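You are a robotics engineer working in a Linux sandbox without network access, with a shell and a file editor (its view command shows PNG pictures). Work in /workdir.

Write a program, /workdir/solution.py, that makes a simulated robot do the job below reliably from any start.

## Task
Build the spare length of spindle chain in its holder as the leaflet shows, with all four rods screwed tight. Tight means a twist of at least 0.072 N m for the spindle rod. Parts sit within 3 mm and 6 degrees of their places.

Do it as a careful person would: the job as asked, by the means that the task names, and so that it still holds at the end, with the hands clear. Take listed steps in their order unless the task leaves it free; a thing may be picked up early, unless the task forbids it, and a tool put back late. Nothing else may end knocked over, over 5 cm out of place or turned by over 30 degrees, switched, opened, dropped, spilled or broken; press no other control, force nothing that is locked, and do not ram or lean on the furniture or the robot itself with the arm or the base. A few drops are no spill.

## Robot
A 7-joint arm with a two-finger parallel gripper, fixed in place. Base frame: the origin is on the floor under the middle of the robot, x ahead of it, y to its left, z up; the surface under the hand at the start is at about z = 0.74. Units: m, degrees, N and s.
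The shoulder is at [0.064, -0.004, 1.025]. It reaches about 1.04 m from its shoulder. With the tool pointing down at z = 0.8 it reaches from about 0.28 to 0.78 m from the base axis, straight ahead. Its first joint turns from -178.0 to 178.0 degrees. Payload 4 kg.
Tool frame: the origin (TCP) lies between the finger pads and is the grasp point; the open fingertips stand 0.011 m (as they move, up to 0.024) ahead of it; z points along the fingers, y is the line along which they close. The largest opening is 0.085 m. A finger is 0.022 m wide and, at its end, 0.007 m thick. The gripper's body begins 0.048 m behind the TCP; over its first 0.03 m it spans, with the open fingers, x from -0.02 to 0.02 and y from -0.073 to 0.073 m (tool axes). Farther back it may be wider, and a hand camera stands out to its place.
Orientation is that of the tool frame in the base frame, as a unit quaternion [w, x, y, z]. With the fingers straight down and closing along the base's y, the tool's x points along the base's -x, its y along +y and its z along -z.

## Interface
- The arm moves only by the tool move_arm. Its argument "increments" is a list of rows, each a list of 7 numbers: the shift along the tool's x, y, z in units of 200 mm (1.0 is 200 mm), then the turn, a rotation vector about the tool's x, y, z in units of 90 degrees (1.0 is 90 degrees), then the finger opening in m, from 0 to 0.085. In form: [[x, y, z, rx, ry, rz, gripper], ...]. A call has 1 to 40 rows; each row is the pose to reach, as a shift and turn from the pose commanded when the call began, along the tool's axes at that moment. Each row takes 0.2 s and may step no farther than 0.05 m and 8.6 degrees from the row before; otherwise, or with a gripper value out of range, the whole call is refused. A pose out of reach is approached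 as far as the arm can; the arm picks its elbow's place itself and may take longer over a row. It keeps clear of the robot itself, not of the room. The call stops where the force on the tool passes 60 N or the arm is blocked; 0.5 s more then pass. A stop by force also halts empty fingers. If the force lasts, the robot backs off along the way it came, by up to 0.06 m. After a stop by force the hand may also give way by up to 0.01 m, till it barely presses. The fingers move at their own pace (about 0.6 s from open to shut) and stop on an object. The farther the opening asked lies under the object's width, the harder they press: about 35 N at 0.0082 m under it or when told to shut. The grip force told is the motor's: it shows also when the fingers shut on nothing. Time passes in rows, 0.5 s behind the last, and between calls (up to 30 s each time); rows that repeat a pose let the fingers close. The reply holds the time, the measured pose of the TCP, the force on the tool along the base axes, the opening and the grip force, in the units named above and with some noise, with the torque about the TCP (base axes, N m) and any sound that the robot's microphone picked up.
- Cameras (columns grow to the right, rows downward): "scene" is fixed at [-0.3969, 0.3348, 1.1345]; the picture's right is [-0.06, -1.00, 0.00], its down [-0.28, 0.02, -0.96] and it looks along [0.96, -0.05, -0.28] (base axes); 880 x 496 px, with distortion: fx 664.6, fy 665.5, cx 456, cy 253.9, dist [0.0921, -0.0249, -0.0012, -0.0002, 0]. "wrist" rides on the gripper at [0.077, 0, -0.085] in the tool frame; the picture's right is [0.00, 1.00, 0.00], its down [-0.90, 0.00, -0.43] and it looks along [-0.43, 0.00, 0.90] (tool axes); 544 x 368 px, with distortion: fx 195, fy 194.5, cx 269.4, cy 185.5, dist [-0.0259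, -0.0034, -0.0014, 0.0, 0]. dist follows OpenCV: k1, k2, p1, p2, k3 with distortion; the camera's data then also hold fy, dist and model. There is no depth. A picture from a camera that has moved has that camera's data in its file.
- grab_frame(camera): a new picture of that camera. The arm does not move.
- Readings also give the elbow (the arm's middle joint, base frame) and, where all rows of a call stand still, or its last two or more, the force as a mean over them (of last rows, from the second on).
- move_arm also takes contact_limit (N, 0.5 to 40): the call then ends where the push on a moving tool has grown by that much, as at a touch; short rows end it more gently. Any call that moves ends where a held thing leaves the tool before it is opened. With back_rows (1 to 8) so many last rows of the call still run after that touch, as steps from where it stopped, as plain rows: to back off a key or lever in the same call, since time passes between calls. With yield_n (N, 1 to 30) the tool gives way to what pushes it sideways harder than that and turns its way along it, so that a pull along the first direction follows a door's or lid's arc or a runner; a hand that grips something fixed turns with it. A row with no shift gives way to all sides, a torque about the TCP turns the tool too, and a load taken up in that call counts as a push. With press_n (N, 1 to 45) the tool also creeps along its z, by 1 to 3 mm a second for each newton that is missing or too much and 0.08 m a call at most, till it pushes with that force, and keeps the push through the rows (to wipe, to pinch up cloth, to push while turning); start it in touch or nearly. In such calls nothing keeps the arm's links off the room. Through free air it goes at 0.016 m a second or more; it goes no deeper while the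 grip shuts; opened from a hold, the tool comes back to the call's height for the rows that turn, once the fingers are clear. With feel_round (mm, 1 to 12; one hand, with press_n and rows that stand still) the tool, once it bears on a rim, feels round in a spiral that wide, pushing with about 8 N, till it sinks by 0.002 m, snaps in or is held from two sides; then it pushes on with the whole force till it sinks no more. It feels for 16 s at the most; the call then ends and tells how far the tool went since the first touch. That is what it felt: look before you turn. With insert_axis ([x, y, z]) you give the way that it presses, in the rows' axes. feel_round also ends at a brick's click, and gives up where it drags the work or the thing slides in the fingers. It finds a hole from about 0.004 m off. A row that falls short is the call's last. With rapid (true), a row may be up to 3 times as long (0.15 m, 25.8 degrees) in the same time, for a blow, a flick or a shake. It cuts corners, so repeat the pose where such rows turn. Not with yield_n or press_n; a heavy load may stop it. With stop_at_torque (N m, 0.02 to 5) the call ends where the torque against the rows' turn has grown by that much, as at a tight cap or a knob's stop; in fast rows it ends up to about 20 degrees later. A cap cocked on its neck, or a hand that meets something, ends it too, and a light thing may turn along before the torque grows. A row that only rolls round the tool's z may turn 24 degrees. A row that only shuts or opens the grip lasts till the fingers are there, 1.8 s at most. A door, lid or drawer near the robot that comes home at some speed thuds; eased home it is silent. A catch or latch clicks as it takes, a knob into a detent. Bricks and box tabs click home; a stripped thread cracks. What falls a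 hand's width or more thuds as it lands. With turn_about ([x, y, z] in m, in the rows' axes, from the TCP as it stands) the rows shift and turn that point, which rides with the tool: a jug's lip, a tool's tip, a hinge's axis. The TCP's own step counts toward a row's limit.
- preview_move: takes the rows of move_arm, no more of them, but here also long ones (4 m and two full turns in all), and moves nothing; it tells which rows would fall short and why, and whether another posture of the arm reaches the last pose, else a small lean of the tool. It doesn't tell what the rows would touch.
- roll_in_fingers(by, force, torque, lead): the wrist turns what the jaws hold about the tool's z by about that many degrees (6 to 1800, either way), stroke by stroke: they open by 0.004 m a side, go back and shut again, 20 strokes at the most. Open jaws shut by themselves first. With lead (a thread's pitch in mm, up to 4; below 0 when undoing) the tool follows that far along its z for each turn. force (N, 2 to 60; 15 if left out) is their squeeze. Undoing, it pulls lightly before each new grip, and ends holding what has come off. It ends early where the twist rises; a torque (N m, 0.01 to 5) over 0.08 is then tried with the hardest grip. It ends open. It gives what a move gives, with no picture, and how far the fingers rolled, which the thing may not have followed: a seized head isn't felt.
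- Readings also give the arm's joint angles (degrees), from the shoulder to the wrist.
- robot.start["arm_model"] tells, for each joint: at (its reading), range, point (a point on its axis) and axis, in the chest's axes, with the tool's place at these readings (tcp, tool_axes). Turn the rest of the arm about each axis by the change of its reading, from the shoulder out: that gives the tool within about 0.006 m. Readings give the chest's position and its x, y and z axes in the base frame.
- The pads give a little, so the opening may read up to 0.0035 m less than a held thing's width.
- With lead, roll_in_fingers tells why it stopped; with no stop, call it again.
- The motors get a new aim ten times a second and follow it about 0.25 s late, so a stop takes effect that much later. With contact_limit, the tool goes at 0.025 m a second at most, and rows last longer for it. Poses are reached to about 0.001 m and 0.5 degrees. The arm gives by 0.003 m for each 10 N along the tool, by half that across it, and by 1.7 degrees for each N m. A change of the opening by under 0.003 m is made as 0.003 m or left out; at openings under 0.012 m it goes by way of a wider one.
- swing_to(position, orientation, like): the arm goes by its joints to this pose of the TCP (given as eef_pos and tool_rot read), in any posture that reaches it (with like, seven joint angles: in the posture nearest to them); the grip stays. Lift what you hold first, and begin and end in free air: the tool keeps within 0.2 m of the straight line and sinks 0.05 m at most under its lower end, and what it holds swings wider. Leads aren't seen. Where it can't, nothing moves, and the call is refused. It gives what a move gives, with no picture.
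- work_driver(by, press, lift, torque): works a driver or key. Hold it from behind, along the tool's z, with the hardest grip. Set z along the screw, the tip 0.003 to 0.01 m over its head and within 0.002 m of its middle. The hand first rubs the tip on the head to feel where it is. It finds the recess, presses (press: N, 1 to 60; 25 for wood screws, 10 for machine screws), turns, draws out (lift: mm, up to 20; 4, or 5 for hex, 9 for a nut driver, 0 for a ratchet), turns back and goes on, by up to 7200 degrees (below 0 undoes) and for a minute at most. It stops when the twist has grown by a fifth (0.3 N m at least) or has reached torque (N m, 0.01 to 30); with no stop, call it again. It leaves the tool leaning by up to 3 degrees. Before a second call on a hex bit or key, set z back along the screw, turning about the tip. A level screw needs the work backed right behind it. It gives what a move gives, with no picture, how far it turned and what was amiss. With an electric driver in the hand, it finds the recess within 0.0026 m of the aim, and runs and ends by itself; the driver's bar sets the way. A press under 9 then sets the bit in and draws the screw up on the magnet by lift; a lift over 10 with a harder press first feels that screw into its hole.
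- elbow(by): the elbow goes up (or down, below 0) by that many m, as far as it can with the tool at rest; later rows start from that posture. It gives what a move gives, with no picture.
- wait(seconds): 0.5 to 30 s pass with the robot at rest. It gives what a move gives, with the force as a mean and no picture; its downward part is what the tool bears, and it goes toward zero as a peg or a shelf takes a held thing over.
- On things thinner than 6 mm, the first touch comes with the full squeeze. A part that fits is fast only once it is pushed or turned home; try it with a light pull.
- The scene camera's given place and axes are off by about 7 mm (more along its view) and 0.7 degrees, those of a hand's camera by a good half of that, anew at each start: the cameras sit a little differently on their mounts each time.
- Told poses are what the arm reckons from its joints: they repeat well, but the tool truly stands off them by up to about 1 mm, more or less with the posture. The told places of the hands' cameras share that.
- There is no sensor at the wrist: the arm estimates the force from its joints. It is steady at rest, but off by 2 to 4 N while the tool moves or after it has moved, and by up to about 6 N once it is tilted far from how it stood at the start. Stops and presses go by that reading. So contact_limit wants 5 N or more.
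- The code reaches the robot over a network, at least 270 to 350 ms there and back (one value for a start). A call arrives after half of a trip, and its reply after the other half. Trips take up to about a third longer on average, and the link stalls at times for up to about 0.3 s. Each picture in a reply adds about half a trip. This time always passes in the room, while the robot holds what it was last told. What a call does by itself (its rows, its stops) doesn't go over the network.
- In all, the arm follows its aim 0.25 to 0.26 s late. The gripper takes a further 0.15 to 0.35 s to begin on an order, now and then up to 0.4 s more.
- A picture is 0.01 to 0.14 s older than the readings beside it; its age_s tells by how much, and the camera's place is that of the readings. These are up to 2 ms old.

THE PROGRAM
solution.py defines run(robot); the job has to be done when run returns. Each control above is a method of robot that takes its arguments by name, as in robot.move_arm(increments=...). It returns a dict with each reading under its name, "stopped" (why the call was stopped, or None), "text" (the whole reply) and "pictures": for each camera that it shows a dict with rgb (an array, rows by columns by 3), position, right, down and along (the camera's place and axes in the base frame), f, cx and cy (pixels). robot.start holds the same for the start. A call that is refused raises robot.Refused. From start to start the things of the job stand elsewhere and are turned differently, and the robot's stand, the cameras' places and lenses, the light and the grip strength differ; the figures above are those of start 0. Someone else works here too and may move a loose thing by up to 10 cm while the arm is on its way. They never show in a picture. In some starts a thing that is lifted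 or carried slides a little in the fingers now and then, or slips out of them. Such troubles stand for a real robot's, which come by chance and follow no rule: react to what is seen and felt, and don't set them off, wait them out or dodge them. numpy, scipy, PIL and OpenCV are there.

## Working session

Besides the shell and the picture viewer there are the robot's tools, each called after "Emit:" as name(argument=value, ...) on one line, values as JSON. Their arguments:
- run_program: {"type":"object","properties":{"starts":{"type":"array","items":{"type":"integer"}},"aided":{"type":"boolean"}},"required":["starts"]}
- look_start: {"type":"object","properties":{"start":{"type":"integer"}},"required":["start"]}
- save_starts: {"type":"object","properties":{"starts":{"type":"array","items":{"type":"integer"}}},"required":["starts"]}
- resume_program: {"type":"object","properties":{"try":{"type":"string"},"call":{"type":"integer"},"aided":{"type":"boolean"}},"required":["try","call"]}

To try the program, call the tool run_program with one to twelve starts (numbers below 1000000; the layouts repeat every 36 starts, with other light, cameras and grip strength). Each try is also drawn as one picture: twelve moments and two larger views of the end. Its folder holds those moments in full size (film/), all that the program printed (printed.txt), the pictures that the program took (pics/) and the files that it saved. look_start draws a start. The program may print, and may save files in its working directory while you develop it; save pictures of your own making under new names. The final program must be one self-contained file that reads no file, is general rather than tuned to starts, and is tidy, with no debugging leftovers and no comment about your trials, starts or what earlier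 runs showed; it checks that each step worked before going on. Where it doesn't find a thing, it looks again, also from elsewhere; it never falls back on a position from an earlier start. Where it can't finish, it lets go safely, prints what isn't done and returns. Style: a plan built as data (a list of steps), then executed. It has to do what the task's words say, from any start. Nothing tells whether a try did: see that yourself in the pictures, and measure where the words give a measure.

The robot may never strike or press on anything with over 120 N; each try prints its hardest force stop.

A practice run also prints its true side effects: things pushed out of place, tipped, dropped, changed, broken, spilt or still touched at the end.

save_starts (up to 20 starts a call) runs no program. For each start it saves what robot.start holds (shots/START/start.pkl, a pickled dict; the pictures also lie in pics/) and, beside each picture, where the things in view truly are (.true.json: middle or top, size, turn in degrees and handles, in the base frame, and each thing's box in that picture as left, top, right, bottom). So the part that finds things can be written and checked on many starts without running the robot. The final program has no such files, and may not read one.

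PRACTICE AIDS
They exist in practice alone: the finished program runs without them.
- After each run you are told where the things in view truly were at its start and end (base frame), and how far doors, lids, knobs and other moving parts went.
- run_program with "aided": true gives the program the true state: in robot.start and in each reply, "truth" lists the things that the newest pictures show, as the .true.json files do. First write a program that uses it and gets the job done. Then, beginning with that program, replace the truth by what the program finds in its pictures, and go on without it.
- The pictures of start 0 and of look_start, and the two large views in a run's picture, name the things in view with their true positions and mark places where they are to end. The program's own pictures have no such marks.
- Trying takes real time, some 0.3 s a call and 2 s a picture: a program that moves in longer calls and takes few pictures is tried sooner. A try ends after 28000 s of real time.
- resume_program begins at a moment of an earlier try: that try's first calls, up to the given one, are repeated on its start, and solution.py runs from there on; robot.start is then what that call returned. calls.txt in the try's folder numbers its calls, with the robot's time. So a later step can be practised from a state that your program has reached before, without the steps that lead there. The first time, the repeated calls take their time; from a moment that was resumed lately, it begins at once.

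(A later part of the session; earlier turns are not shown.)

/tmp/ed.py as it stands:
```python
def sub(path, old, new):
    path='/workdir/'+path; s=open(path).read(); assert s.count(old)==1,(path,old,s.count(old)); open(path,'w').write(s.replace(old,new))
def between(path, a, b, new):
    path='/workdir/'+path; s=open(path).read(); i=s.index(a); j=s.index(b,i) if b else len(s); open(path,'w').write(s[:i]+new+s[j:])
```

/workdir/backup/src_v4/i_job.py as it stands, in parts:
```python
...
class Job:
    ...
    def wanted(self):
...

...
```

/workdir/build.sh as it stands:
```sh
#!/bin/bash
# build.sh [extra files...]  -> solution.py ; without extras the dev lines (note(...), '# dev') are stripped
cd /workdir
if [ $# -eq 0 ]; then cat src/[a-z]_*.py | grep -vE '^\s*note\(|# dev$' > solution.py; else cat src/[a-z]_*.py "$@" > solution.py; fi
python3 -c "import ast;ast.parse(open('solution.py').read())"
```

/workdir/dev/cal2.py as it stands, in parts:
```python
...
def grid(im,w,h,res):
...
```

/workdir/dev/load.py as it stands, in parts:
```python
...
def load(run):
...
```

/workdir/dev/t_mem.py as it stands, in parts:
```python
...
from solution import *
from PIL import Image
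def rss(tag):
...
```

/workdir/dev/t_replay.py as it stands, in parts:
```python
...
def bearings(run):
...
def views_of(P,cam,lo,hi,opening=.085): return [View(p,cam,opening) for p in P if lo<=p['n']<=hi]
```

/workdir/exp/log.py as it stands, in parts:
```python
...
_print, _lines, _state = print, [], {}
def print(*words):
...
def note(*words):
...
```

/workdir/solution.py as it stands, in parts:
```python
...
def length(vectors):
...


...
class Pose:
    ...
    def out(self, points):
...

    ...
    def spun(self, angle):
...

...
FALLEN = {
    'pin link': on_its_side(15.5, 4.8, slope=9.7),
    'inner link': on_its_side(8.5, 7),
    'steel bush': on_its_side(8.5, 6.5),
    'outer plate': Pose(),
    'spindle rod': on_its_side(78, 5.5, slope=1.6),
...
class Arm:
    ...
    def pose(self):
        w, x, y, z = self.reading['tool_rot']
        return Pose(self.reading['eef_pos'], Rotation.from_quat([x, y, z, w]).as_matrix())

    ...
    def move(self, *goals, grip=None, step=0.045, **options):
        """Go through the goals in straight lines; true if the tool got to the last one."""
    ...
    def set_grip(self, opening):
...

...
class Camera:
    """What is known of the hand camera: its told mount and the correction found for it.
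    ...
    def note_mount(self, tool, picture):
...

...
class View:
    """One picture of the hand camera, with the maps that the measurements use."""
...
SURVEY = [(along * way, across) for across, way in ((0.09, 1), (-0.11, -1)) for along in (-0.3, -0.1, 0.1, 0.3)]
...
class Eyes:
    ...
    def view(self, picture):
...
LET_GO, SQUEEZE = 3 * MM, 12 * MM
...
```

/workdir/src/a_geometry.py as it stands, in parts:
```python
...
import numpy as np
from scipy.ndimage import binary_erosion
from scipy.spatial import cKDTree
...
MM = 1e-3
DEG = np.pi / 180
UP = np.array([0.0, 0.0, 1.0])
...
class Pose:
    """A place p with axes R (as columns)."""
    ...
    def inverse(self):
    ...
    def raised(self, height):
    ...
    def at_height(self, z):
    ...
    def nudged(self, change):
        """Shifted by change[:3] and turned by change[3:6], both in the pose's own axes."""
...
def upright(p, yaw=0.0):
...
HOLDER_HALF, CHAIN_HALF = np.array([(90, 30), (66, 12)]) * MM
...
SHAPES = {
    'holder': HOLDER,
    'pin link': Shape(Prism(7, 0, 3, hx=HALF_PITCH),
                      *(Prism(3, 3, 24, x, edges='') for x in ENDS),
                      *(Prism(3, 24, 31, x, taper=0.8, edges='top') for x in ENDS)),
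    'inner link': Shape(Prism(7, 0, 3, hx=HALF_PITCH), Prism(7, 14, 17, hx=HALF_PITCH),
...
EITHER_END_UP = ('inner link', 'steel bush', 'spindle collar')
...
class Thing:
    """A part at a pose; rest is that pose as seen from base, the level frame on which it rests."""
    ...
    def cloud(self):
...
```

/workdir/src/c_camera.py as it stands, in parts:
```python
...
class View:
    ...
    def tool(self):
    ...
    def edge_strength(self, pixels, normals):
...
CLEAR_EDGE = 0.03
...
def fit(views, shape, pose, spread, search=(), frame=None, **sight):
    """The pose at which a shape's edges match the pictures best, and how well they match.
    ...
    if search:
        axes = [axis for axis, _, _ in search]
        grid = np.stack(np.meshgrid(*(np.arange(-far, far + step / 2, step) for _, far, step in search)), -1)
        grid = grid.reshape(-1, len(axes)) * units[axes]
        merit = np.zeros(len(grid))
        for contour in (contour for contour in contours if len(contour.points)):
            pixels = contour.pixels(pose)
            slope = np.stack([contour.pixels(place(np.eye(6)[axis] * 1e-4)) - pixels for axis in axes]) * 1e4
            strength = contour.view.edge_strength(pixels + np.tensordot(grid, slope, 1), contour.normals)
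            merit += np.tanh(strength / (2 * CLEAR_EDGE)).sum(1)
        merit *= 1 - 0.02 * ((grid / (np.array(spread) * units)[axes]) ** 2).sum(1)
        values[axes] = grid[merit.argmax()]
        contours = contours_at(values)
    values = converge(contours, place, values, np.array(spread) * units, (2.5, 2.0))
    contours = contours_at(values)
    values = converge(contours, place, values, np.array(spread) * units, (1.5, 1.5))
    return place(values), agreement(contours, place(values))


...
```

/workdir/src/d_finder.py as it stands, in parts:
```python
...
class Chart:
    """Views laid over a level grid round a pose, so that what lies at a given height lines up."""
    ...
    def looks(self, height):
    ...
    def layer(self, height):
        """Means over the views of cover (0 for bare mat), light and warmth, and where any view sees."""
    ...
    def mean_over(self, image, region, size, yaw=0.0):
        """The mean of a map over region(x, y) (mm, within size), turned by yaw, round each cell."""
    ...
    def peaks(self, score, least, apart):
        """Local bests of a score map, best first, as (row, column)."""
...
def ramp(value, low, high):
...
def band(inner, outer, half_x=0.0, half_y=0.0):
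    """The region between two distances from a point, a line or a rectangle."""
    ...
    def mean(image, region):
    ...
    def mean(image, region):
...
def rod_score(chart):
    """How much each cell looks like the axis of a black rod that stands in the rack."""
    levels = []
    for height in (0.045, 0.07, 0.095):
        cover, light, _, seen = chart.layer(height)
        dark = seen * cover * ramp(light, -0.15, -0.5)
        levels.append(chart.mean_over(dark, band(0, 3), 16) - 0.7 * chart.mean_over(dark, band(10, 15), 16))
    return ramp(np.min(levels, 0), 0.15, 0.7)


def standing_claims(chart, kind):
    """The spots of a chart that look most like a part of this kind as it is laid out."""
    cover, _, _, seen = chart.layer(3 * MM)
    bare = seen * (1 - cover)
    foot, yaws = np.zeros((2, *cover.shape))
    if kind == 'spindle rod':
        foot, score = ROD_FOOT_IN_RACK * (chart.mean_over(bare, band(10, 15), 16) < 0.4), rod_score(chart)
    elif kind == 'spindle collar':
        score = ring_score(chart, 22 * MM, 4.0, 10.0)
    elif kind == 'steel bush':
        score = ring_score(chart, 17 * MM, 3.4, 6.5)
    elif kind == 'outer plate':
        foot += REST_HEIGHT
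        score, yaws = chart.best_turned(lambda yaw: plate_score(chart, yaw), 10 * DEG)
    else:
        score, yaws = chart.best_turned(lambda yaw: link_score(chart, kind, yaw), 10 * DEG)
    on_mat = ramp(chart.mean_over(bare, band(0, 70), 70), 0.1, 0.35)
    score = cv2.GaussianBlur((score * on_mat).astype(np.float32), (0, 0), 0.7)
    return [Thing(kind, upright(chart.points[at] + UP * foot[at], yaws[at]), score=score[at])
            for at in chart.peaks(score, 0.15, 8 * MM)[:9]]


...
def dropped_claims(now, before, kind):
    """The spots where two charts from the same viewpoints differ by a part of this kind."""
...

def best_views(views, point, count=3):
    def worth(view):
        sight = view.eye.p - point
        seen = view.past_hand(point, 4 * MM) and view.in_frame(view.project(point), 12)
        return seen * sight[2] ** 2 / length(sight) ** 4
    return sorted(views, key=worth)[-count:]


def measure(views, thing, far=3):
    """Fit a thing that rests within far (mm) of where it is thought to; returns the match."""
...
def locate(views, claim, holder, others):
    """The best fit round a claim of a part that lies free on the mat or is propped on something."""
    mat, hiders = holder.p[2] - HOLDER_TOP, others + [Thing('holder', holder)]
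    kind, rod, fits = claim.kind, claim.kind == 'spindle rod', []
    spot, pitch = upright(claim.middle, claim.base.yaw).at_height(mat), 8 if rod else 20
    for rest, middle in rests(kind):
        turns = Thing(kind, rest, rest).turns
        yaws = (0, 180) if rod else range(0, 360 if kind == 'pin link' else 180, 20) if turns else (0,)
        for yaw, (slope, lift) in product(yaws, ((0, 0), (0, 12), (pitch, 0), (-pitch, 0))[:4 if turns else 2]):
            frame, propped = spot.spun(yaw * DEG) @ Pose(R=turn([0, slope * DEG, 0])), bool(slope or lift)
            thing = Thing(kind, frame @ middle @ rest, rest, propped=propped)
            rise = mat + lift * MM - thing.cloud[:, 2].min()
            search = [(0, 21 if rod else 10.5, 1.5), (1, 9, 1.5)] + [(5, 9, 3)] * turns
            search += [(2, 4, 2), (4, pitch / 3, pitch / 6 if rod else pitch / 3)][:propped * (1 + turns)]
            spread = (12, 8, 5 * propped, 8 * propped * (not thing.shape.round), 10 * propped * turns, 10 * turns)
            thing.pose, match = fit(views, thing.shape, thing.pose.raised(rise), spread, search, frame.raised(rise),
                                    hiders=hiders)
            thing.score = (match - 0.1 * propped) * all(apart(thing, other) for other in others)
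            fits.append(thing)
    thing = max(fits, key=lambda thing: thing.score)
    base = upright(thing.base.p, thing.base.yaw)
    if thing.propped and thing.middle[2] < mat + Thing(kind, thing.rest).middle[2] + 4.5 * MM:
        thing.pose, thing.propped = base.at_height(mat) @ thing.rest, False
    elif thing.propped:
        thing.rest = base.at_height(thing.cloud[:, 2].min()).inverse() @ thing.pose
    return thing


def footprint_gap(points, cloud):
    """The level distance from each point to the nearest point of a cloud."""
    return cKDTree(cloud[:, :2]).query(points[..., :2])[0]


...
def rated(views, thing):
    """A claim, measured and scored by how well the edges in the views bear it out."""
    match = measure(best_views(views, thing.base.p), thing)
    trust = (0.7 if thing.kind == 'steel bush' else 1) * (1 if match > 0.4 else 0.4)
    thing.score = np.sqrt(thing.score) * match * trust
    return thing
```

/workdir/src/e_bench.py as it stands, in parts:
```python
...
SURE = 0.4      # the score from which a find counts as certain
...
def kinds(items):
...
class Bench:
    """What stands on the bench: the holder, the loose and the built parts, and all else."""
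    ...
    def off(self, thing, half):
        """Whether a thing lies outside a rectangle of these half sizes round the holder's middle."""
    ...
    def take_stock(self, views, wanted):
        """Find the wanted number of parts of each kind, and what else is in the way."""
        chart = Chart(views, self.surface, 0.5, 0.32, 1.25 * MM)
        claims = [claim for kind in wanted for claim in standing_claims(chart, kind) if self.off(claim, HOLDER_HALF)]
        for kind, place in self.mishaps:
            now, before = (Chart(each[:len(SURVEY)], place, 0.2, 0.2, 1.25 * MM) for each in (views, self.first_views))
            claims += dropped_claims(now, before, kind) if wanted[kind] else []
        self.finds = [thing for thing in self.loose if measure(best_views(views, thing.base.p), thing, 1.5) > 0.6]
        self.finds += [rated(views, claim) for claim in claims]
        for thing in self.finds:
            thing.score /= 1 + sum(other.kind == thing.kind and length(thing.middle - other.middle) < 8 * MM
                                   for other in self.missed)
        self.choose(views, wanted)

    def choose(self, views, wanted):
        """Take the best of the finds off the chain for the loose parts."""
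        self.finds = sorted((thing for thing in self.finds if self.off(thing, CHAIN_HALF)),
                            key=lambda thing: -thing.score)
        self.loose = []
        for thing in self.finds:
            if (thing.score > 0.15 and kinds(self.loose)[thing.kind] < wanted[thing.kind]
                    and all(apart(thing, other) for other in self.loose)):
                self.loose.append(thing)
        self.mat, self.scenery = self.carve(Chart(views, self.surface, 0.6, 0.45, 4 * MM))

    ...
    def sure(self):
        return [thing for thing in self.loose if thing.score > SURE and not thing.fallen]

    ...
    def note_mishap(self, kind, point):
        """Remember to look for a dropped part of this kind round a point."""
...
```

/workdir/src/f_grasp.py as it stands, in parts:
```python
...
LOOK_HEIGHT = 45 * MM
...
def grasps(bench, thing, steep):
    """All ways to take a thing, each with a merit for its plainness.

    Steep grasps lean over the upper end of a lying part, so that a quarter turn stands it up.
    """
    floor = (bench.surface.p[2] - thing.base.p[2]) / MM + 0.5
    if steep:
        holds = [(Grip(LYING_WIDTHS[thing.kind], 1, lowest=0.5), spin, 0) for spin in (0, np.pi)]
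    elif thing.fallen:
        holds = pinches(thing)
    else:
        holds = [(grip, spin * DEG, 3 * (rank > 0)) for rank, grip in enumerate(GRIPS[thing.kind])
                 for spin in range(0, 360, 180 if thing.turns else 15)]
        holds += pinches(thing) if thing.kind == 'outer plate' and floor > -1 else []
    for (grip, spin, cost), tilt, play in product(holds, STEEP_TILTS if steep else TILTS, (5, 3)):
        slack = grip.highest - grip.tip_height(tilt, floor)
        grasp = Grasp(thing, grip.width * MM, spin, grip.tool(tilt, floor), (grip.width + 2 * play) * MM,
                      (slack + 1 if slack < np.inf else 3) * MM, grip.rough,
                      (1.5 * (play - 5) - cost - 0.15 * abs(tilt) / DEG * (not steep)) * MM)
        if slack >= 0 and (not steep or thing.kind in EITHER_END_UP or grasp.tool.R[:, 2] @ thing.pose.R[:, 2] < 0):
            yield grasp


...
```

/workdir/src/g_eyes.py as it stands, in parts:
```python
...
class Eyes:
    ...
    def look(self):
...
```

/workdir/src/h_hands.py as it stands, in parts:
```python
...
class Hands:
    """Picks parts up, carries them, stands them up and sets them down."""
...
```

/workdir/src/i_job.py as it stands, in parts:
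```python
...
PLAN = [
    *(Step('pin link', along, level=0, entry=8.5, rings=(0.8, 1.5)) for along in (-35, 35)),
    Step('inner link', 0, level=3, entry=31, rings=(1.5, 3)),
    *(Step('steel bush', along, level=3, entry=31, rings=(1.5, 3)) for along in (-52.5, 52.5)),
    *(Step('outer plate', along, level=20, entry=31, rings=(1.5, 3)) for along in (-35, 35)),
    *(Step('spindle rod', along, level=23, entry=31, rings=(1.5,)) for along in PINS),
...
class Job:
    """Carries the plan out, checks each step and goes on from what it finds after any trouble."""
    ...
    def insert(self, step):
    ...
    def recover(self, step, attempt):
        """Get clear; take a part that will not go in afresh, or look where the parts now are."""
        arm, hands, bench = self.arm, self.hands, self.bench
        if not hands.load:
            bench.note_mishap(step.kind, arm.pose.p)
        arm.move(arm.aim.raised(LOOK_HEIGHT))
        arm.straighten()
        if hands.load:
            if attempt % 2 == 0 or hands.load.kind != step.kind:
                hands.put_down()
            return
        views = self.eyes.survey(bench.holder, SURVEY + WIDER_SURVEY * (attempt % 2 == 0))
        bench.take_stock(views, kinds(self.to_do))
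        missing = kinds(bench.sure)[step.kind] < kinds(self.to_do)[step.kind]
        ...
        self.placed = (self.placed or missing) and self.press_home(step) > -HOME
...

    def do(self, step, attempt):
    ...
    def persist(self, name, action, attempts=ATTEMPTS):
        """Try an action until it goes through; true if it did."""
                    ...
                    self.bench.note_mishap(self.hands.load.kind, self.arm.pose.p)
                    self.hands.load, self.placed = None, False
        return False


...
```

Emit:
resume_program(try="032_start364135", call=325, aided=true)

```text
start 364135: the program ran to its end; ended at 1066 s after 9 calls; force stops 0; side effects: none; picture: runs/034_start364135/film.png
truly, at the start (base frame, m): inner link middle [0.318, 0.342, 0.748], turned -90.0 degrees; pin link middle [0.413, 0.258, 0.755], turned 109.0 degrees; steel bush middle [0.473, 0.108, 0.748], turned -31.0 degrees; outer plate middle [0.348, 0.461, 0.754], turned -45.0 degrees; pin link middle [0.209, 0.397, 0.755], turned -143.0 degrees; steel bush middle [0.106, 0.368, 0.748], turned -13.0 degrees; outer plate middle [0.376, 0.486, 0.754], turned -42.0 degrees; spindle collar middle [0.262, 0.441, 0.751], turned -157.0 degrees; spindle collar middle [0.534, 0.252, 0.751], turned 125.0 degrees; spindle collar middle [0.52, 0.332, 0.751], turned 79.0 degrees; spindle collar middle [0.306, 0.232, 0.751], turned -71.0 degrees; spindle rod middle [0.585, 0.27, 0.811], turned 135.0 degrees; spindle rod middle [0.619, 0.236, 0.811], turned 135.0 degrees; spindle rod middle [0.653, 0.202, 0.811], turned 135.0 degrees; spindle rod middle [0.687, 0.168, 0.811], turned 135.0 degrees; good cover middle [0.071, 0.82, 0.863],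 turned -72.0 degrees
truly, at the end (base frame, m): inner link middle [0.435, 0.322, 0.763], turned 136.0 degrees; pin link middle [0.46, 0.297, 0.767], turned 133.0 degrees; steel bush middle [0.398, 0.359, 0.763], turned 91.0 degrees; outer plate middle [0.41, 0.346, 0.773], turned -44.0 degrees; pin link middle [0.41, 0.346, 0.767], turned 136.0 degrees; steel bush middle [0.471, 0.284, 0.763], turned -116.0 degrees; outer plate middle [0.46, 0.297, 0.773], turned -46.0 degrees; spindle collar middle [0.262, 0.441, 0.751], turned -157.0 degrees; spindle collar middle [0.534, 0.252, 0.751], turned 125.0 degrees; spindle collar middle [0.52, 0.332, 0.751], turned 79.0 degrees; spindle collar middle [0.306, 0.232, 0.751], turned -71.0 degrees; spindle rod middle [0.397, 0.359, 0.841], turned 146.0 degrees; spindle rod middle [0.422, 0.334, 0.841], turned 145.0 degrees; spindle rod middle [0.448, 0.309, 0.841], turned 143.0 degrees; spindle rod middle [0.719, 0.183, 0.826], turned 132.0 degrees; sample cover middle [0.767, 0.06, 0.755], turned 45.0 degrees
start stopped in row 2: the held thing left the tool; the commanded pose is now the measured one [0.6864 0.1679 0.9172] opening 0.0 grip 34.4 [([0.719, 0.183, 0.826], 34)]
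waited None [0.6864 0.168  0.9171] opening 0.0 grip 34.6 [([0.719, 0.183, 0.826], 34)]
opened None [0.6864 0.168  0.9171] opening 0.0059 grip 0.0 [([0.719, 0.183, 0.826], 34)]
waited None [0.6864 0.1679 0.9171] opening 0.0059 grip 0.1 [([0.719, 0.183, 0.826], 34)]
raised None [0.6859 0.1679 0.9628] opening 0.0059 grip 0.0 [([0.719, 0.183, 0.826], 34)]
```

```bash
cd /workdir && ls runs | tail -3 && diff -rq src backup/src_v9; tail -15 solution.py
```

```text
032_start870952
033_start364135
034_start364135
    job.persist('getting clear', job.get_clear, 2)
    print('Not done: ' + ', '.join(map(str, job.to_do)) if job.to_do else 'The chain is built and its rods are tight.')


def run(robot):
    arm = Arm(robot)
    def show(tag):
        r = robot.grab_frame(camera='wrist')
        print(tag, arm.reading['stopped'], arm.pose.p.round(4), 'opening', arm.opening, 'grip', arm.reading['finger_force'],
              [(t['centre'], t['tilt']) for t in r['truth'] if t['name'] == 'spindle rod' and length((np.array(t['centre']) - arm.pose.p)[:2]) < .08])
    show('start')
    arm.take(robot.wait(seconds=1)); show('waited')
    arm.set_grip(arm.opening + 6 * MM); show('opened')
    arm.take(robot.wait(seconds=1)); show('waited')
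    arm.move(arm.aim.raised(.045)); show('raised')
```

```bash
cd /workdir && cat > /tmp/e1.py <<'EOF'
import sys; sys.path.insert(0,'/tmp')
from ed import *
# memory: search the grid piecewise
sub('src/c_camera.py','''            strength = contour.view.edge_strength(pixels + np.tensordot(grid, slope, 1), contour.normals)
            merit += np.tanh(strength / (2 * CLEAR_EDGE)).sum(1)
''','''            for piece in (slice(first, first + 2000) for first in range(0, len(grid), 2000)):
                strength = contour.view.edge_strength(pixels + np.tensordot(grid[piece], slope, 1), contour.normals)
                merit[piece] += np.tanh(strength / (2 * CLEAR_EDGE)).sum(1)
''')
# claims only where there is mat on every side
sub('src/d_finder.py','''    on_mat = ramp(chart.mean_over(bare, band(0, 70), 70), 0.1, 0.35)
    score = cv2.GaussianBlur((score * on_mat).astype(np.float32), (0, 0), 0.7)
    return [Thing(kind, upright(chart.points[at] + UP * foot[at], yaws[at]), score=score[at])
            for at in chart.peaks(score, 0.15, 8 * MM)[:9]]
''','''    sides = [chart.mean_over(bare, lambda x, y: (np.hypot(x, y) < 70) & (x > 0), 70, yaw)
             for yaw in np.arange(8) * np.pi / 4]
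    on_mat = ramp(np.mean(sides, 0), 0.1, 0.35) * ramp(np.min(sides, 0), 0.02, 0.1)
    score = cv2.GaussianBlur((score * on_mat).astype(np.float32), (0, 0), 0.7)
    return [Thing(kind, upright(chart.points[at] + UP * foot[at], yaws[at]), score=score[at])
            for at in chart.peaks(score, 0.15, 8 * MM)[:14]]
''')
sub('src/d_finder.py','''def best_views(views, point, count=3):''','''def black_streaks(chart, known):
    """The middles and directions of long thin bodies, apart from known things, that all views show black."""
    heights, black = np.arange(10 * MM, 0.18, chart.cell), []
    for height in heights:
        seen, dark = np.swapaxes([(weight > 0.003, values[..., 0] * ramp(values[..., 1], -0.15, -0.5) > 0.4)
                                  for weight, values in chart.looks(height)], 0, 1)
        black.append((seen.sum(0) > 1) & (dark | ~seen).all(0))
    points, black = chart.points + UP * heights[:, None, None, None], np.array(black)
    black[black] = cKDTree(np.vstack([thing.cloud for thing in known])).query(points[black])[0] > 8 * MM
    bodies = label(binary_dilation(black, iterations=2))[0][black]
    for body in (points[black][bodies == number] for number, size in Counter(bodies).most_common(12) if size > 20):
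        variances, axes = np.linalg.eigh(np.cov(body.T))
        if variances[2] > (12 * MM) ** 2 and variances[1] < (8 * MM) ** 2:
            yield body.mean(0), axes[:, 2]


def leaning_rods(chart, known):
    """Rods that are jammed askew in the rack or lean on something."""
    shape = SHAPES['spindle rod']
    for middle, axis in black_streaks(chart, known):
        views = best_views(chart.views, middle, 5)
        guesses = (upright(middle, np.arctan2(y, x)).nudged([0, 0, 0, 0, np.arccos(z), 0]) @ Pose(-66 * MM * UP)
                   for x, y, z in (axis, -axis))
        pose, match = max((fit(views, shape, guess, (4, 4, 30, 5, 5, 0), ((0, 3, 1.5), (1, 3, 1.5), (2, 40, 2)),
                               hiders=known) for guess in guesses), key=lambda found: found[1])
        rod = Thing('spindle rod', pose, score=match)
        if pose.R[2, 2] < np.cos(45 * DEG):
            base = upright(rod.middle, np.arctan2(pose.R[1, 2], pose.R[0, 2])).at_height(rod.cloud[:, 2].min())
            rod.rest, rod.propped = base.inverse() @ pose, True
        note('leaning', np.round(rod.middle, 4), np.round(pose.R[:, 2], 2), match)
        if match > 0.6 and pose.lean < 80 * DEG:
            yield rod


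def best_views(views, point, count=3):''')
sub('src/a_geometry.py','from scipy.ndimage import binary_erosion','from scipy.ndimage import binary_dilation, binary_erosion, label')
sub('src/e_bench.py','''        for kind, place in self.mishaps:
            now, before = (Chart(each[:len(SURVEY)], place, 0.2, 0.2, 1.25 * MM) for each in (views, self.first_views))
            claims += dropped_claims(now, before, kind) if wanted[kind] else []
        self.finds = [thing for thing in self.loose if measure(best_views(views, thing.base.p), thing, 1.5) > 0.6]
''','''        self.finds = [thing for thing in self.loose if measure(best_views(views, thing.base.p), thing, 1.5) > 0.6]
        for kind, place in (mishap for mishap in self.mishaps if wanted[mishap[0]]):
            now, before = (Chart(each[:len(SURVEY)], place, 0.2, 0.2, 1.25 * MM) for each in (views, self.first_views))
            claims += dropped_claims(now, before, kind)
            if kind == 'spindle rod':
                known = [Thing('holder', self.holder), *self.built, *self.finds]
                claims += leaning_rods(Chart(views, place, 0.2, 0.2, 2.5 * MM), known)
''')
sub('src/e_bench.py','if thing.score > SURE and not thing.fallen]','if thing.score > SURE and (thing.propped or not thing.lying)]')
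sub('src/f_grasp.py','''        if slack >= 0 and (not steep or thing.kind in EITHER_END_UP or grasp.tool.R[:, 2] @ thing.pose.R[:, 2] < 0):
            yield grasp
''','''        _, closing, fingers = grasp.tool.R.T
        right_way_up = not steep or thing.kind in EITHER_END_UP or fingers @ thing.pose.R[:, 2] < 0
        if slack >= 0 and abs(closing[2]) < 0.1 and right_way_up:
            yield grasp
''')
sub('src/i_job.py','''            bench.note_mishap(step.kind, arm.pose.p)
        arm.move(arm.aim.raised(LOOK_HEIGHT))
''','''            bench.note_mishap(step.kind, arm.pose.p)
            arm.set_grip(arm.grip)
        arm.move(arm.aim.raised(LOOK_HEIGHT))
''')
sub('src/i_job.py','''                    self.hands.load, self.placed = None, False
''','''                    self.hands.load, self.placed = None, False
                    self.arm.grip = self.hands.width + 2 * LET_GO
''')
EOF
python3 /tmp/e1.py && ./build.sh exp/log.py && cd dev && python3 t_mem.py 032_start625570 | head -6 && cat > t_tmp.py <<'EOF'
from t_replay import *
import solution
solution.note=lambda *w: print('   ',*w)
P,cam,holder,near,far=bearings('032_start364135')
for name,views in (('eight',views_of(P,cam,377,391)),('wide',views_of(P,cam,377,422)),('lying',views_of(P,cam,685,699))):
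    b=Bench(holder,far); b.take_stock(near+far,kinds(PLAN))
    b.loose=[t for t in b.loose if t.kind=='spindle collar']; b.built=[Thing(s.kind,holder@s.seat) for s in PLAN[:10]]
    b.note_mishap('spindle rod',np.array([.6864,.1679,.917]))
    t0=time.time(); b.take_stock(views,kinds(PLAN[10:])); print(name,len(views),'%.1fs'%(time.time()-t0))
    for t in b.finds:
        if t.kind=='spindle rod' and t.score>.1: print('  ',np.round(t.middle,4),round(t.pose.lean/DEG),round(float(t.score),2),t.lying,t.propped,t in b.sure)
rss('end')
EOF
python3 t_tmp.py
```

```text
(no output)
```

```bash
cd /workdir && ls /tmp/e1.py /tmp/ed.py; diff -rq src backup/src_v9; ls -la solution.py dev/t_tmp.py; cd dev; python3 t_mem.py 032_start625570 2>&1 | head -8; head -3 t_tmp.py; python3 t_tmp.py 2>&1 | tail -40
```

```text
/tmp/e1.py
/tmp/ed.py
Files src/a_geometry.py and backup/src_v9/a_geometry.py differ
Files src/c_camera.py and backup/src_v9/c_camera.py differ
Files src/d_finder.py and backup/src_v9/d_finder.py differ
Files src/e_bench.py and backup/src_v9/e_bench.py differ
Files src/f_grasp.py and backup/src_v9/f_grasp.py differ
Files src/i_job.py and backup/src_v9/i_job.py differ
-rw-r--r-- 1 agent agent   791 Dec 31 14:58 dev/t_tmp.py
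-rw-r--r-- 1 agent agent 91547 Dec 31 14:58 solution.py
from t_replay import *
import solution
solution.note=lambda *w: print('   ',*w)
```

```bash
cd /workdir/dev && sed -i 's/^from PIL import Image/from PIL import Image\nfrom builtins import print/' t_mem.py && (python3 t_mem.py 032_start625570 > /tmp/mem.txt 2>&1 &) ; python3 t_tmp.py 2>&1 | tail -40; cat /tmp/mem.txt
```

```text
    leaning [ 0.49   -0.0219  0.8657] [-0.26 -0.2  -0.94] 0.2404220250769447
    leaning [0.7189 0.183  0.8275] [0.5  0.23 0.83] 0.8048780487804879
eight 8 10.8s
   [0.7188 0.183  0.8276] 34 0.85 False False True
    leaning [0.7195 0.1832 0.8281] [0.51 0.23 0.83] 0.8336758465108871
wide 23 22.8s
   [0.7195 0.1832 0.8281] 34 0.84 False False True
    leaning [ 0.49   -0.0197  0.8712] [-0.24 -0.19 -0.95] 0.25927042246500687
    leaning [0.518  0.1996 0.7455] [ 1.   -0.06 -0.02] 0.888032698526151
lying 8 9.9s
   [0.4829 0.2017 0.7463] 88 0.5 True False False
end now 507352 kB peak 636636 kB cpu 114.0
import now 84336 kB peak 84336 kB cpu 0.5
views now 190304 kB peak 196844 kB cpu 1.0
holder 1.00 now 200044 kB peak 247740 kB cpu 2.2
calibrated 0.85 now 204732 kB peak 247740 kB cpu 4.9
stock now 193000 kB peak 324180 kB cpu 27.1
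spindle rod [0.5479 0.3767 0.8124] 0.91
spindle rod [0.6502 0.2749 0.8124] 0.874
spindle collar [0.5453 0.2132 0.7519] 0.87
spindle rod [0.616  0.3087 0.8124] 0.858
spindle collar [0.5698 0.1193 0.7519] 0.852
spindle collar [0.2712 0.3963 0.7519] 0.815
pin link [0.326  0.3341 0.7564] 0.78
spindle collar [0.4206 0.5664 0.7519] 0.76
spindle rod [0.5833 0.3411 0.8124] 0.752
pin link [0.2885 0.4972 0.7564] 0.739
inner link [0.3687 0.6526 0.7494] 0.689
outer plate [0.3362 0.5929 0.7554] 0.548
steel bush [0.2081 0.6599 0.7494] 0.517
outer plate [0.3108 0.5668 0.7554] 0.512
steel bush [0.3271 0.4223 0.7494] 0.492
1412 19677
```

```bash
cd /workdir && cat > /tmp/e2.py <<'EOF'
import sys; sys.path.insert(0,'/tmp')
from ed import *
between('src/d_finder.py','def leaning_rods(chart, known):','def best_views(','''def stray_rods(chart, known):
    """Rods in any attitude: jammed askew in the rack, leaning on something or flat on the mat."""
    kind = 'spindle rod'
    for middle, axis in black_streaks(chart, known):
        views = best_views(chart.views, middle, 5)
        guesses = (upright(middle, np.arctan2(y, x)).nudged([0, 0, 0, 0, np.arccos(z), 0]) @ Pose(-66 * MM * UP)
                   for x, y, z in (axis, -axis))
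        fits = (fit(views, SHAPES[kind], guess, (4, 4, 30, 5, 5, 0), ((0, 3, 1.5), (1, 3, 1.5), (2, 40, 2)),
                    hiders=known) for guess in guesses)
        pose, match = max(fits, key=lambda found: found[1])
        note('stray', np.round(pose.out(UP * 66.5 * MM), 4), np.round(pose.R[:, 2], 2), match)
        if match > 0.6 and pose.R[2, 2] > np.cos(45 * DEG):
            yield Thing(kind, pose, score=match)
        elif match > 0.6:
            yield settled(Thing(kind, pose.spun(np.pi / 2), FALLEN[kind], match), chart.origin.p[2])


def settled(thing, mat):
    """A freely fitted part as it rests: flat on the mat, which is at that height, or propped on something."""
    base = upright(thing.base.p, thing.base.yaw)
    if thing.middle[2] < mat + Thing(thing.kind, thing.rest).middle[2] + 4.5 * MM:
        return replace(thing, pose=base.at_height(mat) @ thing.rest, propped=False)
    return replace(thing, rest=base.at_height(thing.cloud[:, 2].min()).inverse() @ thing.pose, propped=True)


''')
between('src/d_finder.py','''    base = upright(thing.base.p, thing.base.yaw)
    if thing.propped and''','''

def footprint_gap''','''    return settled(thing, mat) if thing.propped else thing
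''')
sub('src/e_bench.py','claims += leaning_rods(','claims += stray_rods(')
EOF
python3 /tmp/e2.py && ./build.sh exp/log.py && sed -n '/^def locate/,/^def footprint_gap/p' src/d_finder.py | tail -8 && cd dev && cat > t_sides.py <<'EOF'
from t_replay import *
import solution
solution.note=lambda *w: None
def pose_of(read):
    w,x,y,z=read['tool_rot']; return Pose(read['eef_pos'],Rotation.from_quat([x,y,z,w]).as_matrix())
for r in sys.argv[1:]:
    try:
        if os.path.exists(f'runs/{r}/cal.pkl'):
            d=pickle.load(open(f'runs/{r}/shots.pkl','rb')); c,p,R=pickle.load(open(f'runs/{r}/cal.pkl','rb')); cam=Camera(); cam.correction=c; h=Pose(p,R)
            first=[s for s in d['shots'] if s['tag']==''][:14]
            for s in first: cam.note_mount(pose_of(s['read']),s['pic'])
            views=[View(s['pic'],cam,s['read']['opening']) for s in first]; far=views[1:9]; del d
        else:
            P,cam,h,near,far=bearings(r); views=near+far; del P
        b=Bench(h,far); b.take_stock(views,kinds(PLAN))
        chart=Chart(views,b.surface,.5,.32,1.25*MM); cover,_,_,seen=chart.layer(3*MM); bare=seen*(1-cover)
        side=np.min([chart.mean_over(bare,lambda x,y:(np.hypot(x,y)<70)&(x>0),70,yaw) for yaw in np.arange(8)*np.pi/4],0)
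        at=[side[np.unravel_index(length(chart.points[...,:2]-t.middle[:2]).argmin(),side.shape)] for t in b.loose]
        false=[t.score for t in b.finds if all(length((t.middle-u.middle)[:2])>.03 for u in b.loose)]
        print(r,len(b.loose),'low %.2f side %.2f false %.2f'%(min(t.score for t in b.loose),min(at),max(false,default=0)),flush=True)
    except Exception as e: print(r,'ERR',repr(e)[:80],flush=True)
EOF
L=$(cd runs; (ls -d 032_*; ls -d 031_* 029_* 025_* 02[0-4]_* 2>/dev/null) | head -48); echo $L | wc -w; A=$(echo $L | tr ' ' '\n' | awk 'NR%2'); B=$(echo $L | tr ' ' '\n' | awk 'NR%2==0'); export OMP_NUM_THREADS=1 OPENBLAS_NUM_THREADS=1; (python3 t_sides.py $A > /tmp/sa.txt 2>&1 &); (python3 t_sides.py $B > /tmp/sb.txt 2>&1 &); sleep 560; cat /tmp/sa.txt /tmp/sb.txt
```

```text
                                    hiders=hiders)
            thing.score = (match - 0.1 * propped) * all(apart(thing, other) for other in others)
            fits.append(thing)
    thing = max(fits, key=lambda thing: thing.score)
    return settled(thing, mat) if thing.propped else thing


def footprint_gap(points, cloud):
48
cal 0.9162473279866475
032_start134138 15 low 0.43 side 0.12 false 0.18
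032_start364135 15 low 0.54 side 0.45 false 0.11
cal 0.9795013850415513
032_start41427 15 low 0.65 side 0.20 false 0.14
cal 0.973032471106219
032_start575470 15 low 0.45 side 0.37 false 0.29
cal 0.9078651685393259
032_start686285 15 low 0.55 side 0.47 false 0.27
cal 0.9343964853206246
032_start817473 15 low 0.58 side 0.32 false 0.11
020_start11 15 low 0.56 side 0.45 false 0.28
021_start3607 15 low 0.55 side 0.35 false 0.12
021_start3685 15 low 0.53 side 0.14 false 0.12
022_start3646 15 low 0.61 side 0.38 false 0.11
023_start3607 15 low 0.57 side 0.35 false 0.12
023_start3685 15 low 0.52 side 0.15 false 0.12
024_start308544 15 low 0.35 side 0.17 false 0.29
024_start430141 15 low 0.51 side 0.14 false 0.11
024_start632451 15 low 0.60 side 0.44 false 0.29
024_start776340 15 low 0.60 side 0.47 false 0.12
024_start880005 15 low 0.50 side 0.31 false 0.30
024_start922546 15 low 0.60 side 0.38 false 0.28
025_start121445 15 low 0.59 side 0.47 false 0.30
025_start213954 15 low 0.49 side 0.44 false 0.11
025_start467375 15 low 0.58 side 0.41 false 0.11
cal 0.9774174869716271
032_start136235 15 low 0.64 side 0.45 false 0.12
cal 0.9923167848699763
032_start383001 14 low 0.60 side 0.48 false 0.76
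cal 0.9794168096054888
032_start515845 15 low 0.59 side 0.48 false 0.21
cal 0.8471986417657046
032_start625570 15 low 0.49 side 0.39 false 0.28
cal 0.9798994974874372
032_start808438 15 low 0.59 side 0.41 false 0.11
032_start870952 15 low 0.52 side 0.22 false 0.36
020_start7 15 low 0.60 side 0.34 false 0.12
021_start3646 15 low 0.61 side 0.38 false 0.11
022_start3607 15 low 0.58 side 0.35 false 0.12
022_start3685 15 low 0.52 side 0.14 false 0.11
023_start3646 15 low 0.61 side 0.38 false 0.11
023_start3710 15 low 0.48 side 0.13 false 0.12
024_start41405 15 low 0.54 side 0.37 false 0.12
024_start556460 14 low 0.54 side 0.37 false 0.11
024_start741998 15 low 0.42 side 0.12 false 0.11
024_start821698 15 low 0.62 side 0.41 false 0.28
024_start882227 15 low 0.62 side 0.43 false 0.12
024_start945249 15 low 0.49 side 0.44 false 0.11
025_start147046 15 low 0.63 side 0.42 false 0.11
025_start417997 15 low 0.58 side 0.48 false 0.12
025_start501739 15 low 0.59 side 0.35 false 0.12
```

```bash
cd /workdir/dev && cat /tmp/sa.txt /tmp/sb.txt | grep -v ^cal | tail -n +1 | awk '$2!=15' ; cat > t_tmp2.py <<'EOF'
from t_replay import *
import solution, importlib.util
solution.note=lambda *w: None
spec=importlib.util.spec_from_file_location('old','/workdir/backup/solution_v9_final.py'); old=importlib.util.module_from_spec(spec); sys.modules['old']=old; spec.loader.exec_module(old)
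def pose_of(read):
    w,x,y,z=read['tool_rot']; return Pose(read['eef_pos'],Rotation.from_quat([x,y,z,w]).as_matrix())
r=sys.argv[1]
if os.path.exists(f'runs/{r}/cal.pkl'):
    d=pickle.load(open(f'runs/{r}/shots.pkl','rb')); c,p,R=pickle.load(open(f'runs/{r}/cal.pkl','rb')); cam=Camera(); cam.correction=c; h=Pose(p,R)
    first=[s for s in d['shots'] if s['tag']==''][:14]
    for s in first: cam.note_mount(pose_of(s['read']),s['pic'])
    views=[View(s['pic'],cam,s['read']['opening']) for s in first]; far=views[1:9]; del d
else:
    P,cam,h,near,far=bearings(r); views=near+far
res=[]
for M in (old,solution):
    b=M.Bench(h,far); b.take_stock(views,kinds(PLAN)); res.append(b)
    print(r,M.__name__,len(b.loose),dict(kinds(PLAN)-kinds(b.loose)),[(t.kind,np.round(t.middle,3).tolist(),round(float(t.score),2)) for t in b.finds if t not in b.loose and t.score>.25])
print([(t.kind,np.round(t.middle,3).tolist(),round(float(t.score),2)) for t in res[1].loose if 'link' in t.kind or 'bush' in t.kind or 'collar' in t.kind])
EOF
python3 t_tmp2.py 032_start383001 & python3 t_tmp2.py 024_start556460; wait; grep -v "^ " runs/024_start556460/log.txt | grep -v STEP
```

```text
032_start383001 14 low 0.60 side 0.48 false 0.76
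024_start556460 14 low 0.54 side 0.37 false 0.11
024_start556460 old 15 {} [('pin link', [0.375, -0.34, 0.756], 0.38), ('steel bush', [0.315, -0.474, 0.749], 0.38), ('pin link', [0.376, -0.363, 0.756], 0.32)]
024_start556460 solution 14 {'spindle rod': 1} [('pin link', [0.375, -0.34, 0.756], 0.38), ('steel bush', [0.315, -0.474, 0.749], 0.38), ('pin link', [0.407, -0.394, 0.756], 0.35), ('pin link', [0.376, -0.363, 0.756], 0.32)]
[('spindle collar', [0.098, -0.445, 0.751], 0.93), ('pin link', [0.108, -0.322, 0.756], 0.91), ('spindle collar', [0.039, -0.387, 0.751], 0.9), ('pin link', [0.244, -0.321, 0.756], 0.9), ('spindle collar', [0.179, -0.343, 0.751], 0.89), ('spindle collar', [-0.016, -0.489, 0.751], 0.87), ('inner link', [0.3, -0.464, 0.749], 0.76), ('steel bush', [0.143, -0.274, 0.749], 0.59), ('steel bush', [0.306, -0.526, 0.749], 0.54)]
032_start383001 old 14 {'inner link': 1} [('pin link', [0.346, 0.511, 0.756], 0.76), ('inner link', [0.243, 0.321, 0.749], 0.75), ('steel bush', [0.237, 0.337, 0.749], 0.42), ('spindle rod', [0.169, 0.312, 0.812], 0.39), ('steel bush', [0.255, 0.305, 0.749], 0.36), ('pin link', [0.446, 0.411, 0.756], 0.34), ('spindle rod', [0.2, 0.295, 0.807], 0.3), ('pin link', [0.469, 0.413, 0.756], 0.3), ('outer plate', [0.155, 0.375, 0.755], 0.3)]
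032_start383001 solution 14 {'inner link': 1} [('pin link', [0.346, 0.511, 0.756], 0.76), ('inner link', [0.243, 0.321, 0.749], 0.75), ('steel bush', [0.237, 0.337, 0.749], 0.42), ('steel bush', [0.255, 0.305, 0.749], 0.36), ('pin link', [0.499, 0.443, 0.756], 0.35), ('pin link', [0.446, 0.411, 0.756], 0.34), ('pin link', [0.469, 0.413, 0.756], 0.3), ('outer plate', [0.155, 0.375, 0.755], 0.3), ('pin link', [0.862, 0.02, 0.756], 0.27)]
[('spindle collar', [0.629, 0.262, 0.751], 0.98), ('spindle collar', [0.401, 0.384, 0.751], 0.97), ('spindle collar', [0.666, 0.172, 0.751], 0.96), ('spindle collar', [0.634, 0.019, 0.751], 0.96), ('pin link', [0.507, 0.224, 0.756], 0.88), ('pin link', [0.243, 0.321, 0.756], 0.79), ('steel bush', [0.293, 0.35, 0.749], 0.64), ('steel bush', [0.576, 0.398, 0.749], 0.63)]
spindle rod at +52.5 mm: the spindle rod is no longer where it was
The chain is built and its rods are tight.
```

```bash
cd /workdir/dev && cat >> t_tmp2.py <<'EOF'
for b in res: print([(np.round(t.middle,3).tolist(),round(float(t.score),2)) for t in b.finds if t.kind=='spindle rod'])
chart=Chart(views,b.surface,.5,.32,1.25*MM); sc=rod_score(chart); cover,_,_,seen=chart.layer(3*MM); bare=seen*(1-cover)
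sides=np.array([chart.mean_over(bare,lambda x,y:(np.hypot(x,y)<70)&(x>0),70,yaw) for yaw in np.arange(8)*np.pi/4])
for along in (.143,.191,.239,.287):
    p=h.out([along,.0703,0]); at=np.unravel_index(length(chart.points[...,:2]-p[:2]).argmin(),sc.shape)
    print(np.round(p,3),'score %.2f mean %.2f min %.2f'%(sc[at[0]-2:at[0]+3,at[1]-2:at[1]+3].max(),sides.mean(0)[at],sides.min(0)[at]))
cv2.imwrite('pics/a.png',np.vstack([np.hstack([cv2.resize(v.rgb[...,::-1],None,fx=.75,fy=.75) for v in far[i:i+4]]) for i in (0,4)]))
EOF
python3 t_tmp2.py 024_start556460 | tail -6; grep -A8 "STEP spindle rod at +52.5" runs/024_start556460/log.txt | cut -c1-200 | head -30
```

```text
[([0.199, -0.586, 0.812], 0.89), ([0.131, -0.654, 0.812], 0.87), ([0.097, -0.688, 0.812], 0.84), ([0.276, -0.082, 0.807], 0.36), ([0.099, -0.258, 0.812], 0.11), ([0.15, -0.211, 0.812], 0.1), ([0.166, -0.616, 0.812], 0.1), ([0.048, -0.298, 0.812], 0.1), ([0.236, -0.115, 0.812], 0.03)]
[([0.199, -0.586, 0.812], 0.89), ([0.131, -0.654, 0.812], 0.87), ([0.097, -0.688, 0.812], 0.84), ([0.166, -0.616, 0.812], 0.1), ([0.112, -0.268, 0.807], 0.02)]
[ 0.199 -0.586  0.752] score 1.00 mean 0.69 min 0.52
[ 0.165 -0.62   0.752] score 1.00 mean 0.54 min 0.47
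[ 0.131 -0.654  0.752] score 1.00 mean 0.55 min 0.50
[ 0.097 -0.688  0.752] score 1.00 mean 0.67 min 0.54
 335 STEP spindle rod at +52.5 mm
   337 look [2.9 -2.4 0.0|0.0 0.0 0.0] 0.09544 6 0 12 6
spindle rod at +52.5 mm: the spindle rod is no longer where it was
 337 STEP spindle rod at +52.5 mm
   354 stock False [([0.165, -0.62, 0.745], 0.99, 0, 0)]
   356 look [-0.2 0.0 0.0|0.0 0.0 0.0] 0.9615 6 0 12 5
   358 reach False [-0.1 0.1 0.7|0.1 -0.2 0.0] 0
   359 grip 0.0068 42.4
   362 load [0.2 0.6 0.0|0.2 -0.6 -0.0] 0.7603
   362 holder [-0.1 0.3 0.0|0.0 0.0 -0.2] 0.9545
   364 tip [0.3 -0.2 0.0|0.1 0.0 -0.2]
   365 load [0.2 0.2 0.0|0.3 -0.3 -0.0] 0.7603
```

View /workdir/dev/pics/a.png

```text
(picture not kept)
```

```bash
cd /workdir && cat > /tmp/e3.py <<'EOF'
import sys; sys.path.insert(0,'/tmp')
from ed import *
sub('src/d_finder.py','ramp(np.mean(sides, 0), 0.1, 0.35) * ramp(np.min(sides, 0), 0.02, 0.1)','ramp(np.mean(sides, 0), 0.1, 0.35) * np.clip(10 * np.min(sides, 0), 0.3, 1)')
sub('src/d_finder.py','return ramp(np.min(levels, 0), 0.15, 0.7)','return ramp(np.min(levels, 0), 0.15, 0.95)')
sub('src/d_finder.py','''    match = measure(best_views(views, thing.base.p), thing)
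''','''    match = measure(best_views(views, thing.base.p, 5 if thing.kind == 'spindle rod' else 3), thing)
''')
sub('src/e_bench.py','''        """Take the best of the finds off the chain for the loose parts."""
        self.finds = sorted((thing for thing in self.finds if self.off(thing, CHAIN_HALF)),
                            key=lambda thing: -thing.score)
''','''        """Take the best of the finds off the chain for the loose parts, the unmistakable ones first."""
        def standing(thing):
            rivals = [other.score for other in self.finds
                      if other.kind != thing.kind and length((other.middle - thing.middle)[:2]) < 8 * MM]
            return thing.score - 0.2 * max(rivals, default=0)

        self.finds = sorted((thing for thing in self.finds if self.off(thing, CHAIN_HALF)), key=standing, reverse=True)
''')
EOF
python3 /tmp/e3.py && ./build.sh exp/log.py && cd dev && python3 - <<'EOF'
s=open('t_sides.py').read()
s=s.replace("""        chart=Chart(views,b.surface""","""        print(r,len(b.loose),'low %.2f rods %.2f false %.2f'%(min(t.score for t in b.loose),min(t.score for t in b.loose if t.kind=='spindle rod'),max([t.score for t in b.finds if all(length((t.middle-u.middle)[:2])>.03 for u in b.loose)],default=0)),flush=True); continue
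        chart=Chart(views,b.surface""")
open('t_sides.py','w').write(s)
EOF
L=$(cd runs; (ls -d 024_start556460 032_* 024_* 031_* 029_* 2>/dev/null) | awk '!s[$0]++' | head -42); A=$(echo $L | tr ' ' '\n' | awk 'NR%2'); B=$(echo $L | tr ' ' '\n' | awk 'NR%2==0'); export OMP_NUM_THREADS=1 OPENBLAS_NUM_THREADS=1; pkill -f t_sides; (python3 t_sides.py $A > /tmp/sa.txt 2>&1 &); (python3 t_sides.py $B > /tmp/sb.txt 2>&1 &); for i in $(seq 56); do sleep 10; pgrep -f t_sides >/dev/null || break; done; cat /tmp/sa.txt /tmp/sb.txt | grep -v ^cal | cut -c5- | paste - -
```

```text
start308544 15 low 0.35 rods 0.83 false 0.29	start430141 15 low 0.51 rods 0.79 false 0.11
start632451 15 low 0.60 rods 0.76 false 0.29	start776340 15 low 0.60 rods 0.78 false 0.16
start880005 15 low 0.50 rods 0.78 false 0.30	start922546 15 low 0.60 rods 0.68 false 0.28
start104426 15 low 0.61 rods 0.74 false 0.12	start137406 15 low 0.61 rods 0.80 false 0.12
start529304 15 low 0.46 rods 0.81 false 0.12	start634599 15 low 0.59 rods 0.64 false 0.19
start80237 15 low 0.64 rods 0.72 false 0.18	start266406 15 low 0.58 rods 0.71 false 0.32
start420889 15 low 0.64 rods 0.68 false 0.12	start583296 15 low 0.45 rods 0.73 false 0.12
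start733111 15 low 0.61 rods 0.80 false 0.12	start92967 15 low 0.63 rods 0.79 false 0.18
start134138 15 low 0.43 rods 0.82 false 0.18	start364135 15 low 0.54 rods 0.81 false 0.11
start41427 15 low 0.65 rods 0.74 false 0.14	start575470 15 low 0.45 rods 0.75 false 0.29
start686285 15 low 0.55 rods 0.77 false 0.27	start41405 15 low 0.54 rods 0.75 false 0.16
start556460 15 low 0.54 rods 0.77 false 0.16	start741998 15 low 0.42 rods 0.79 false 0.11
start821698 15 low 0.62 rods 0.71 false 0.28	start882227 15 low 0.62 rods 0.81 false 0.16
start945249 15 low 0.49 rods 0.70 false 0.11	start118439 15 low 0.43 rods 0.77 false 0.33
start289288 15 low 0.58 rods 0.78 false 0.18	start547555 15 low 0.51 rods 0.75 false 0.21
start723481 15 low 0.59 rods 0.78 false 0.27	start92967 15 low 0.63 rods 0.79 false 0.17
start311634 15 low 0.54 rods 0.72 false 0.28	start555686 15 low 0.61 rods 0.76 false 0.30
start648368 15 low 0.62 rods 0.67 false 0.11	start791316 15 low 0.45 rods 0.82 false 0.12
start953915 15 low 0.58 rods 0.79 false 0.25	start136235 15 low 0.64 rods 0.75 false 0.12
start383001 15 low 0.63 rods 0.63 false 0.30	start515845 15 low 0.59 rods 0.75 false 0.20
start625570 15 low 0.49 rods 0.81 false 0.28	start808438 15 low 0.59 rods 0.76 false 0.17
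```

```bash
cd /workdir && cat > exp/jam.py <<'EOF'

def jam_main(robot):
    import json, glob
    from PIL import Image
    job = Job(robot); cam = job.eyes.camera
    cam.correction, p, R = pickle.load(open('/workdir/exp/jam_cal.pkl', 'rb')); holder = Pose(p, R)
    job.eyes.look()
    V = []
    for f in sorted(glob.glob('/workdir/runs/032_start364135/pics/*_wrist.png'))[:15]:
        pic = json.load(open(f[:-3] + 'json')); pic['rgb'] = np.array(Image.open(f).convert('RGB')); V.append(View(pic, cam, .085))
    job.bench = b = Bench(holder, V[2:10]); b.take_stock([V[1]] + V[10:] + V[2:10], kinds(PLAN))
    b.loose = [t for t in b.loose if t.kind == 'spindle collar']; b.built = [Thing(s.kind, holder @ s.seat) for s in PLAN[:10]]
    job.hands = Hands(job.arm, job.eyes, b); job.hands.width = 6 * MM; job.arm.grip = 12 * MM; job.to_do = PLAN[10:]
    print('ok' if job.persist(PLAN[10], lambda a: job.do(PLAN[10], a + 1), 4) else 'FAILED')
_state['main'] = jam_main
EOF
cp /tmp/032_start364135.pkl exp/jam_cal.pkl; ./build.sh exp/log.py exp/jam.py; cd dev; python3 t_sides.py 032_start870952 032_start817473
```

```text
032_start870952 15 low 0.52 rods 0.70 false 0.36
032_start817473 15 low 0.58 rods 0.75 false 0.11
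```

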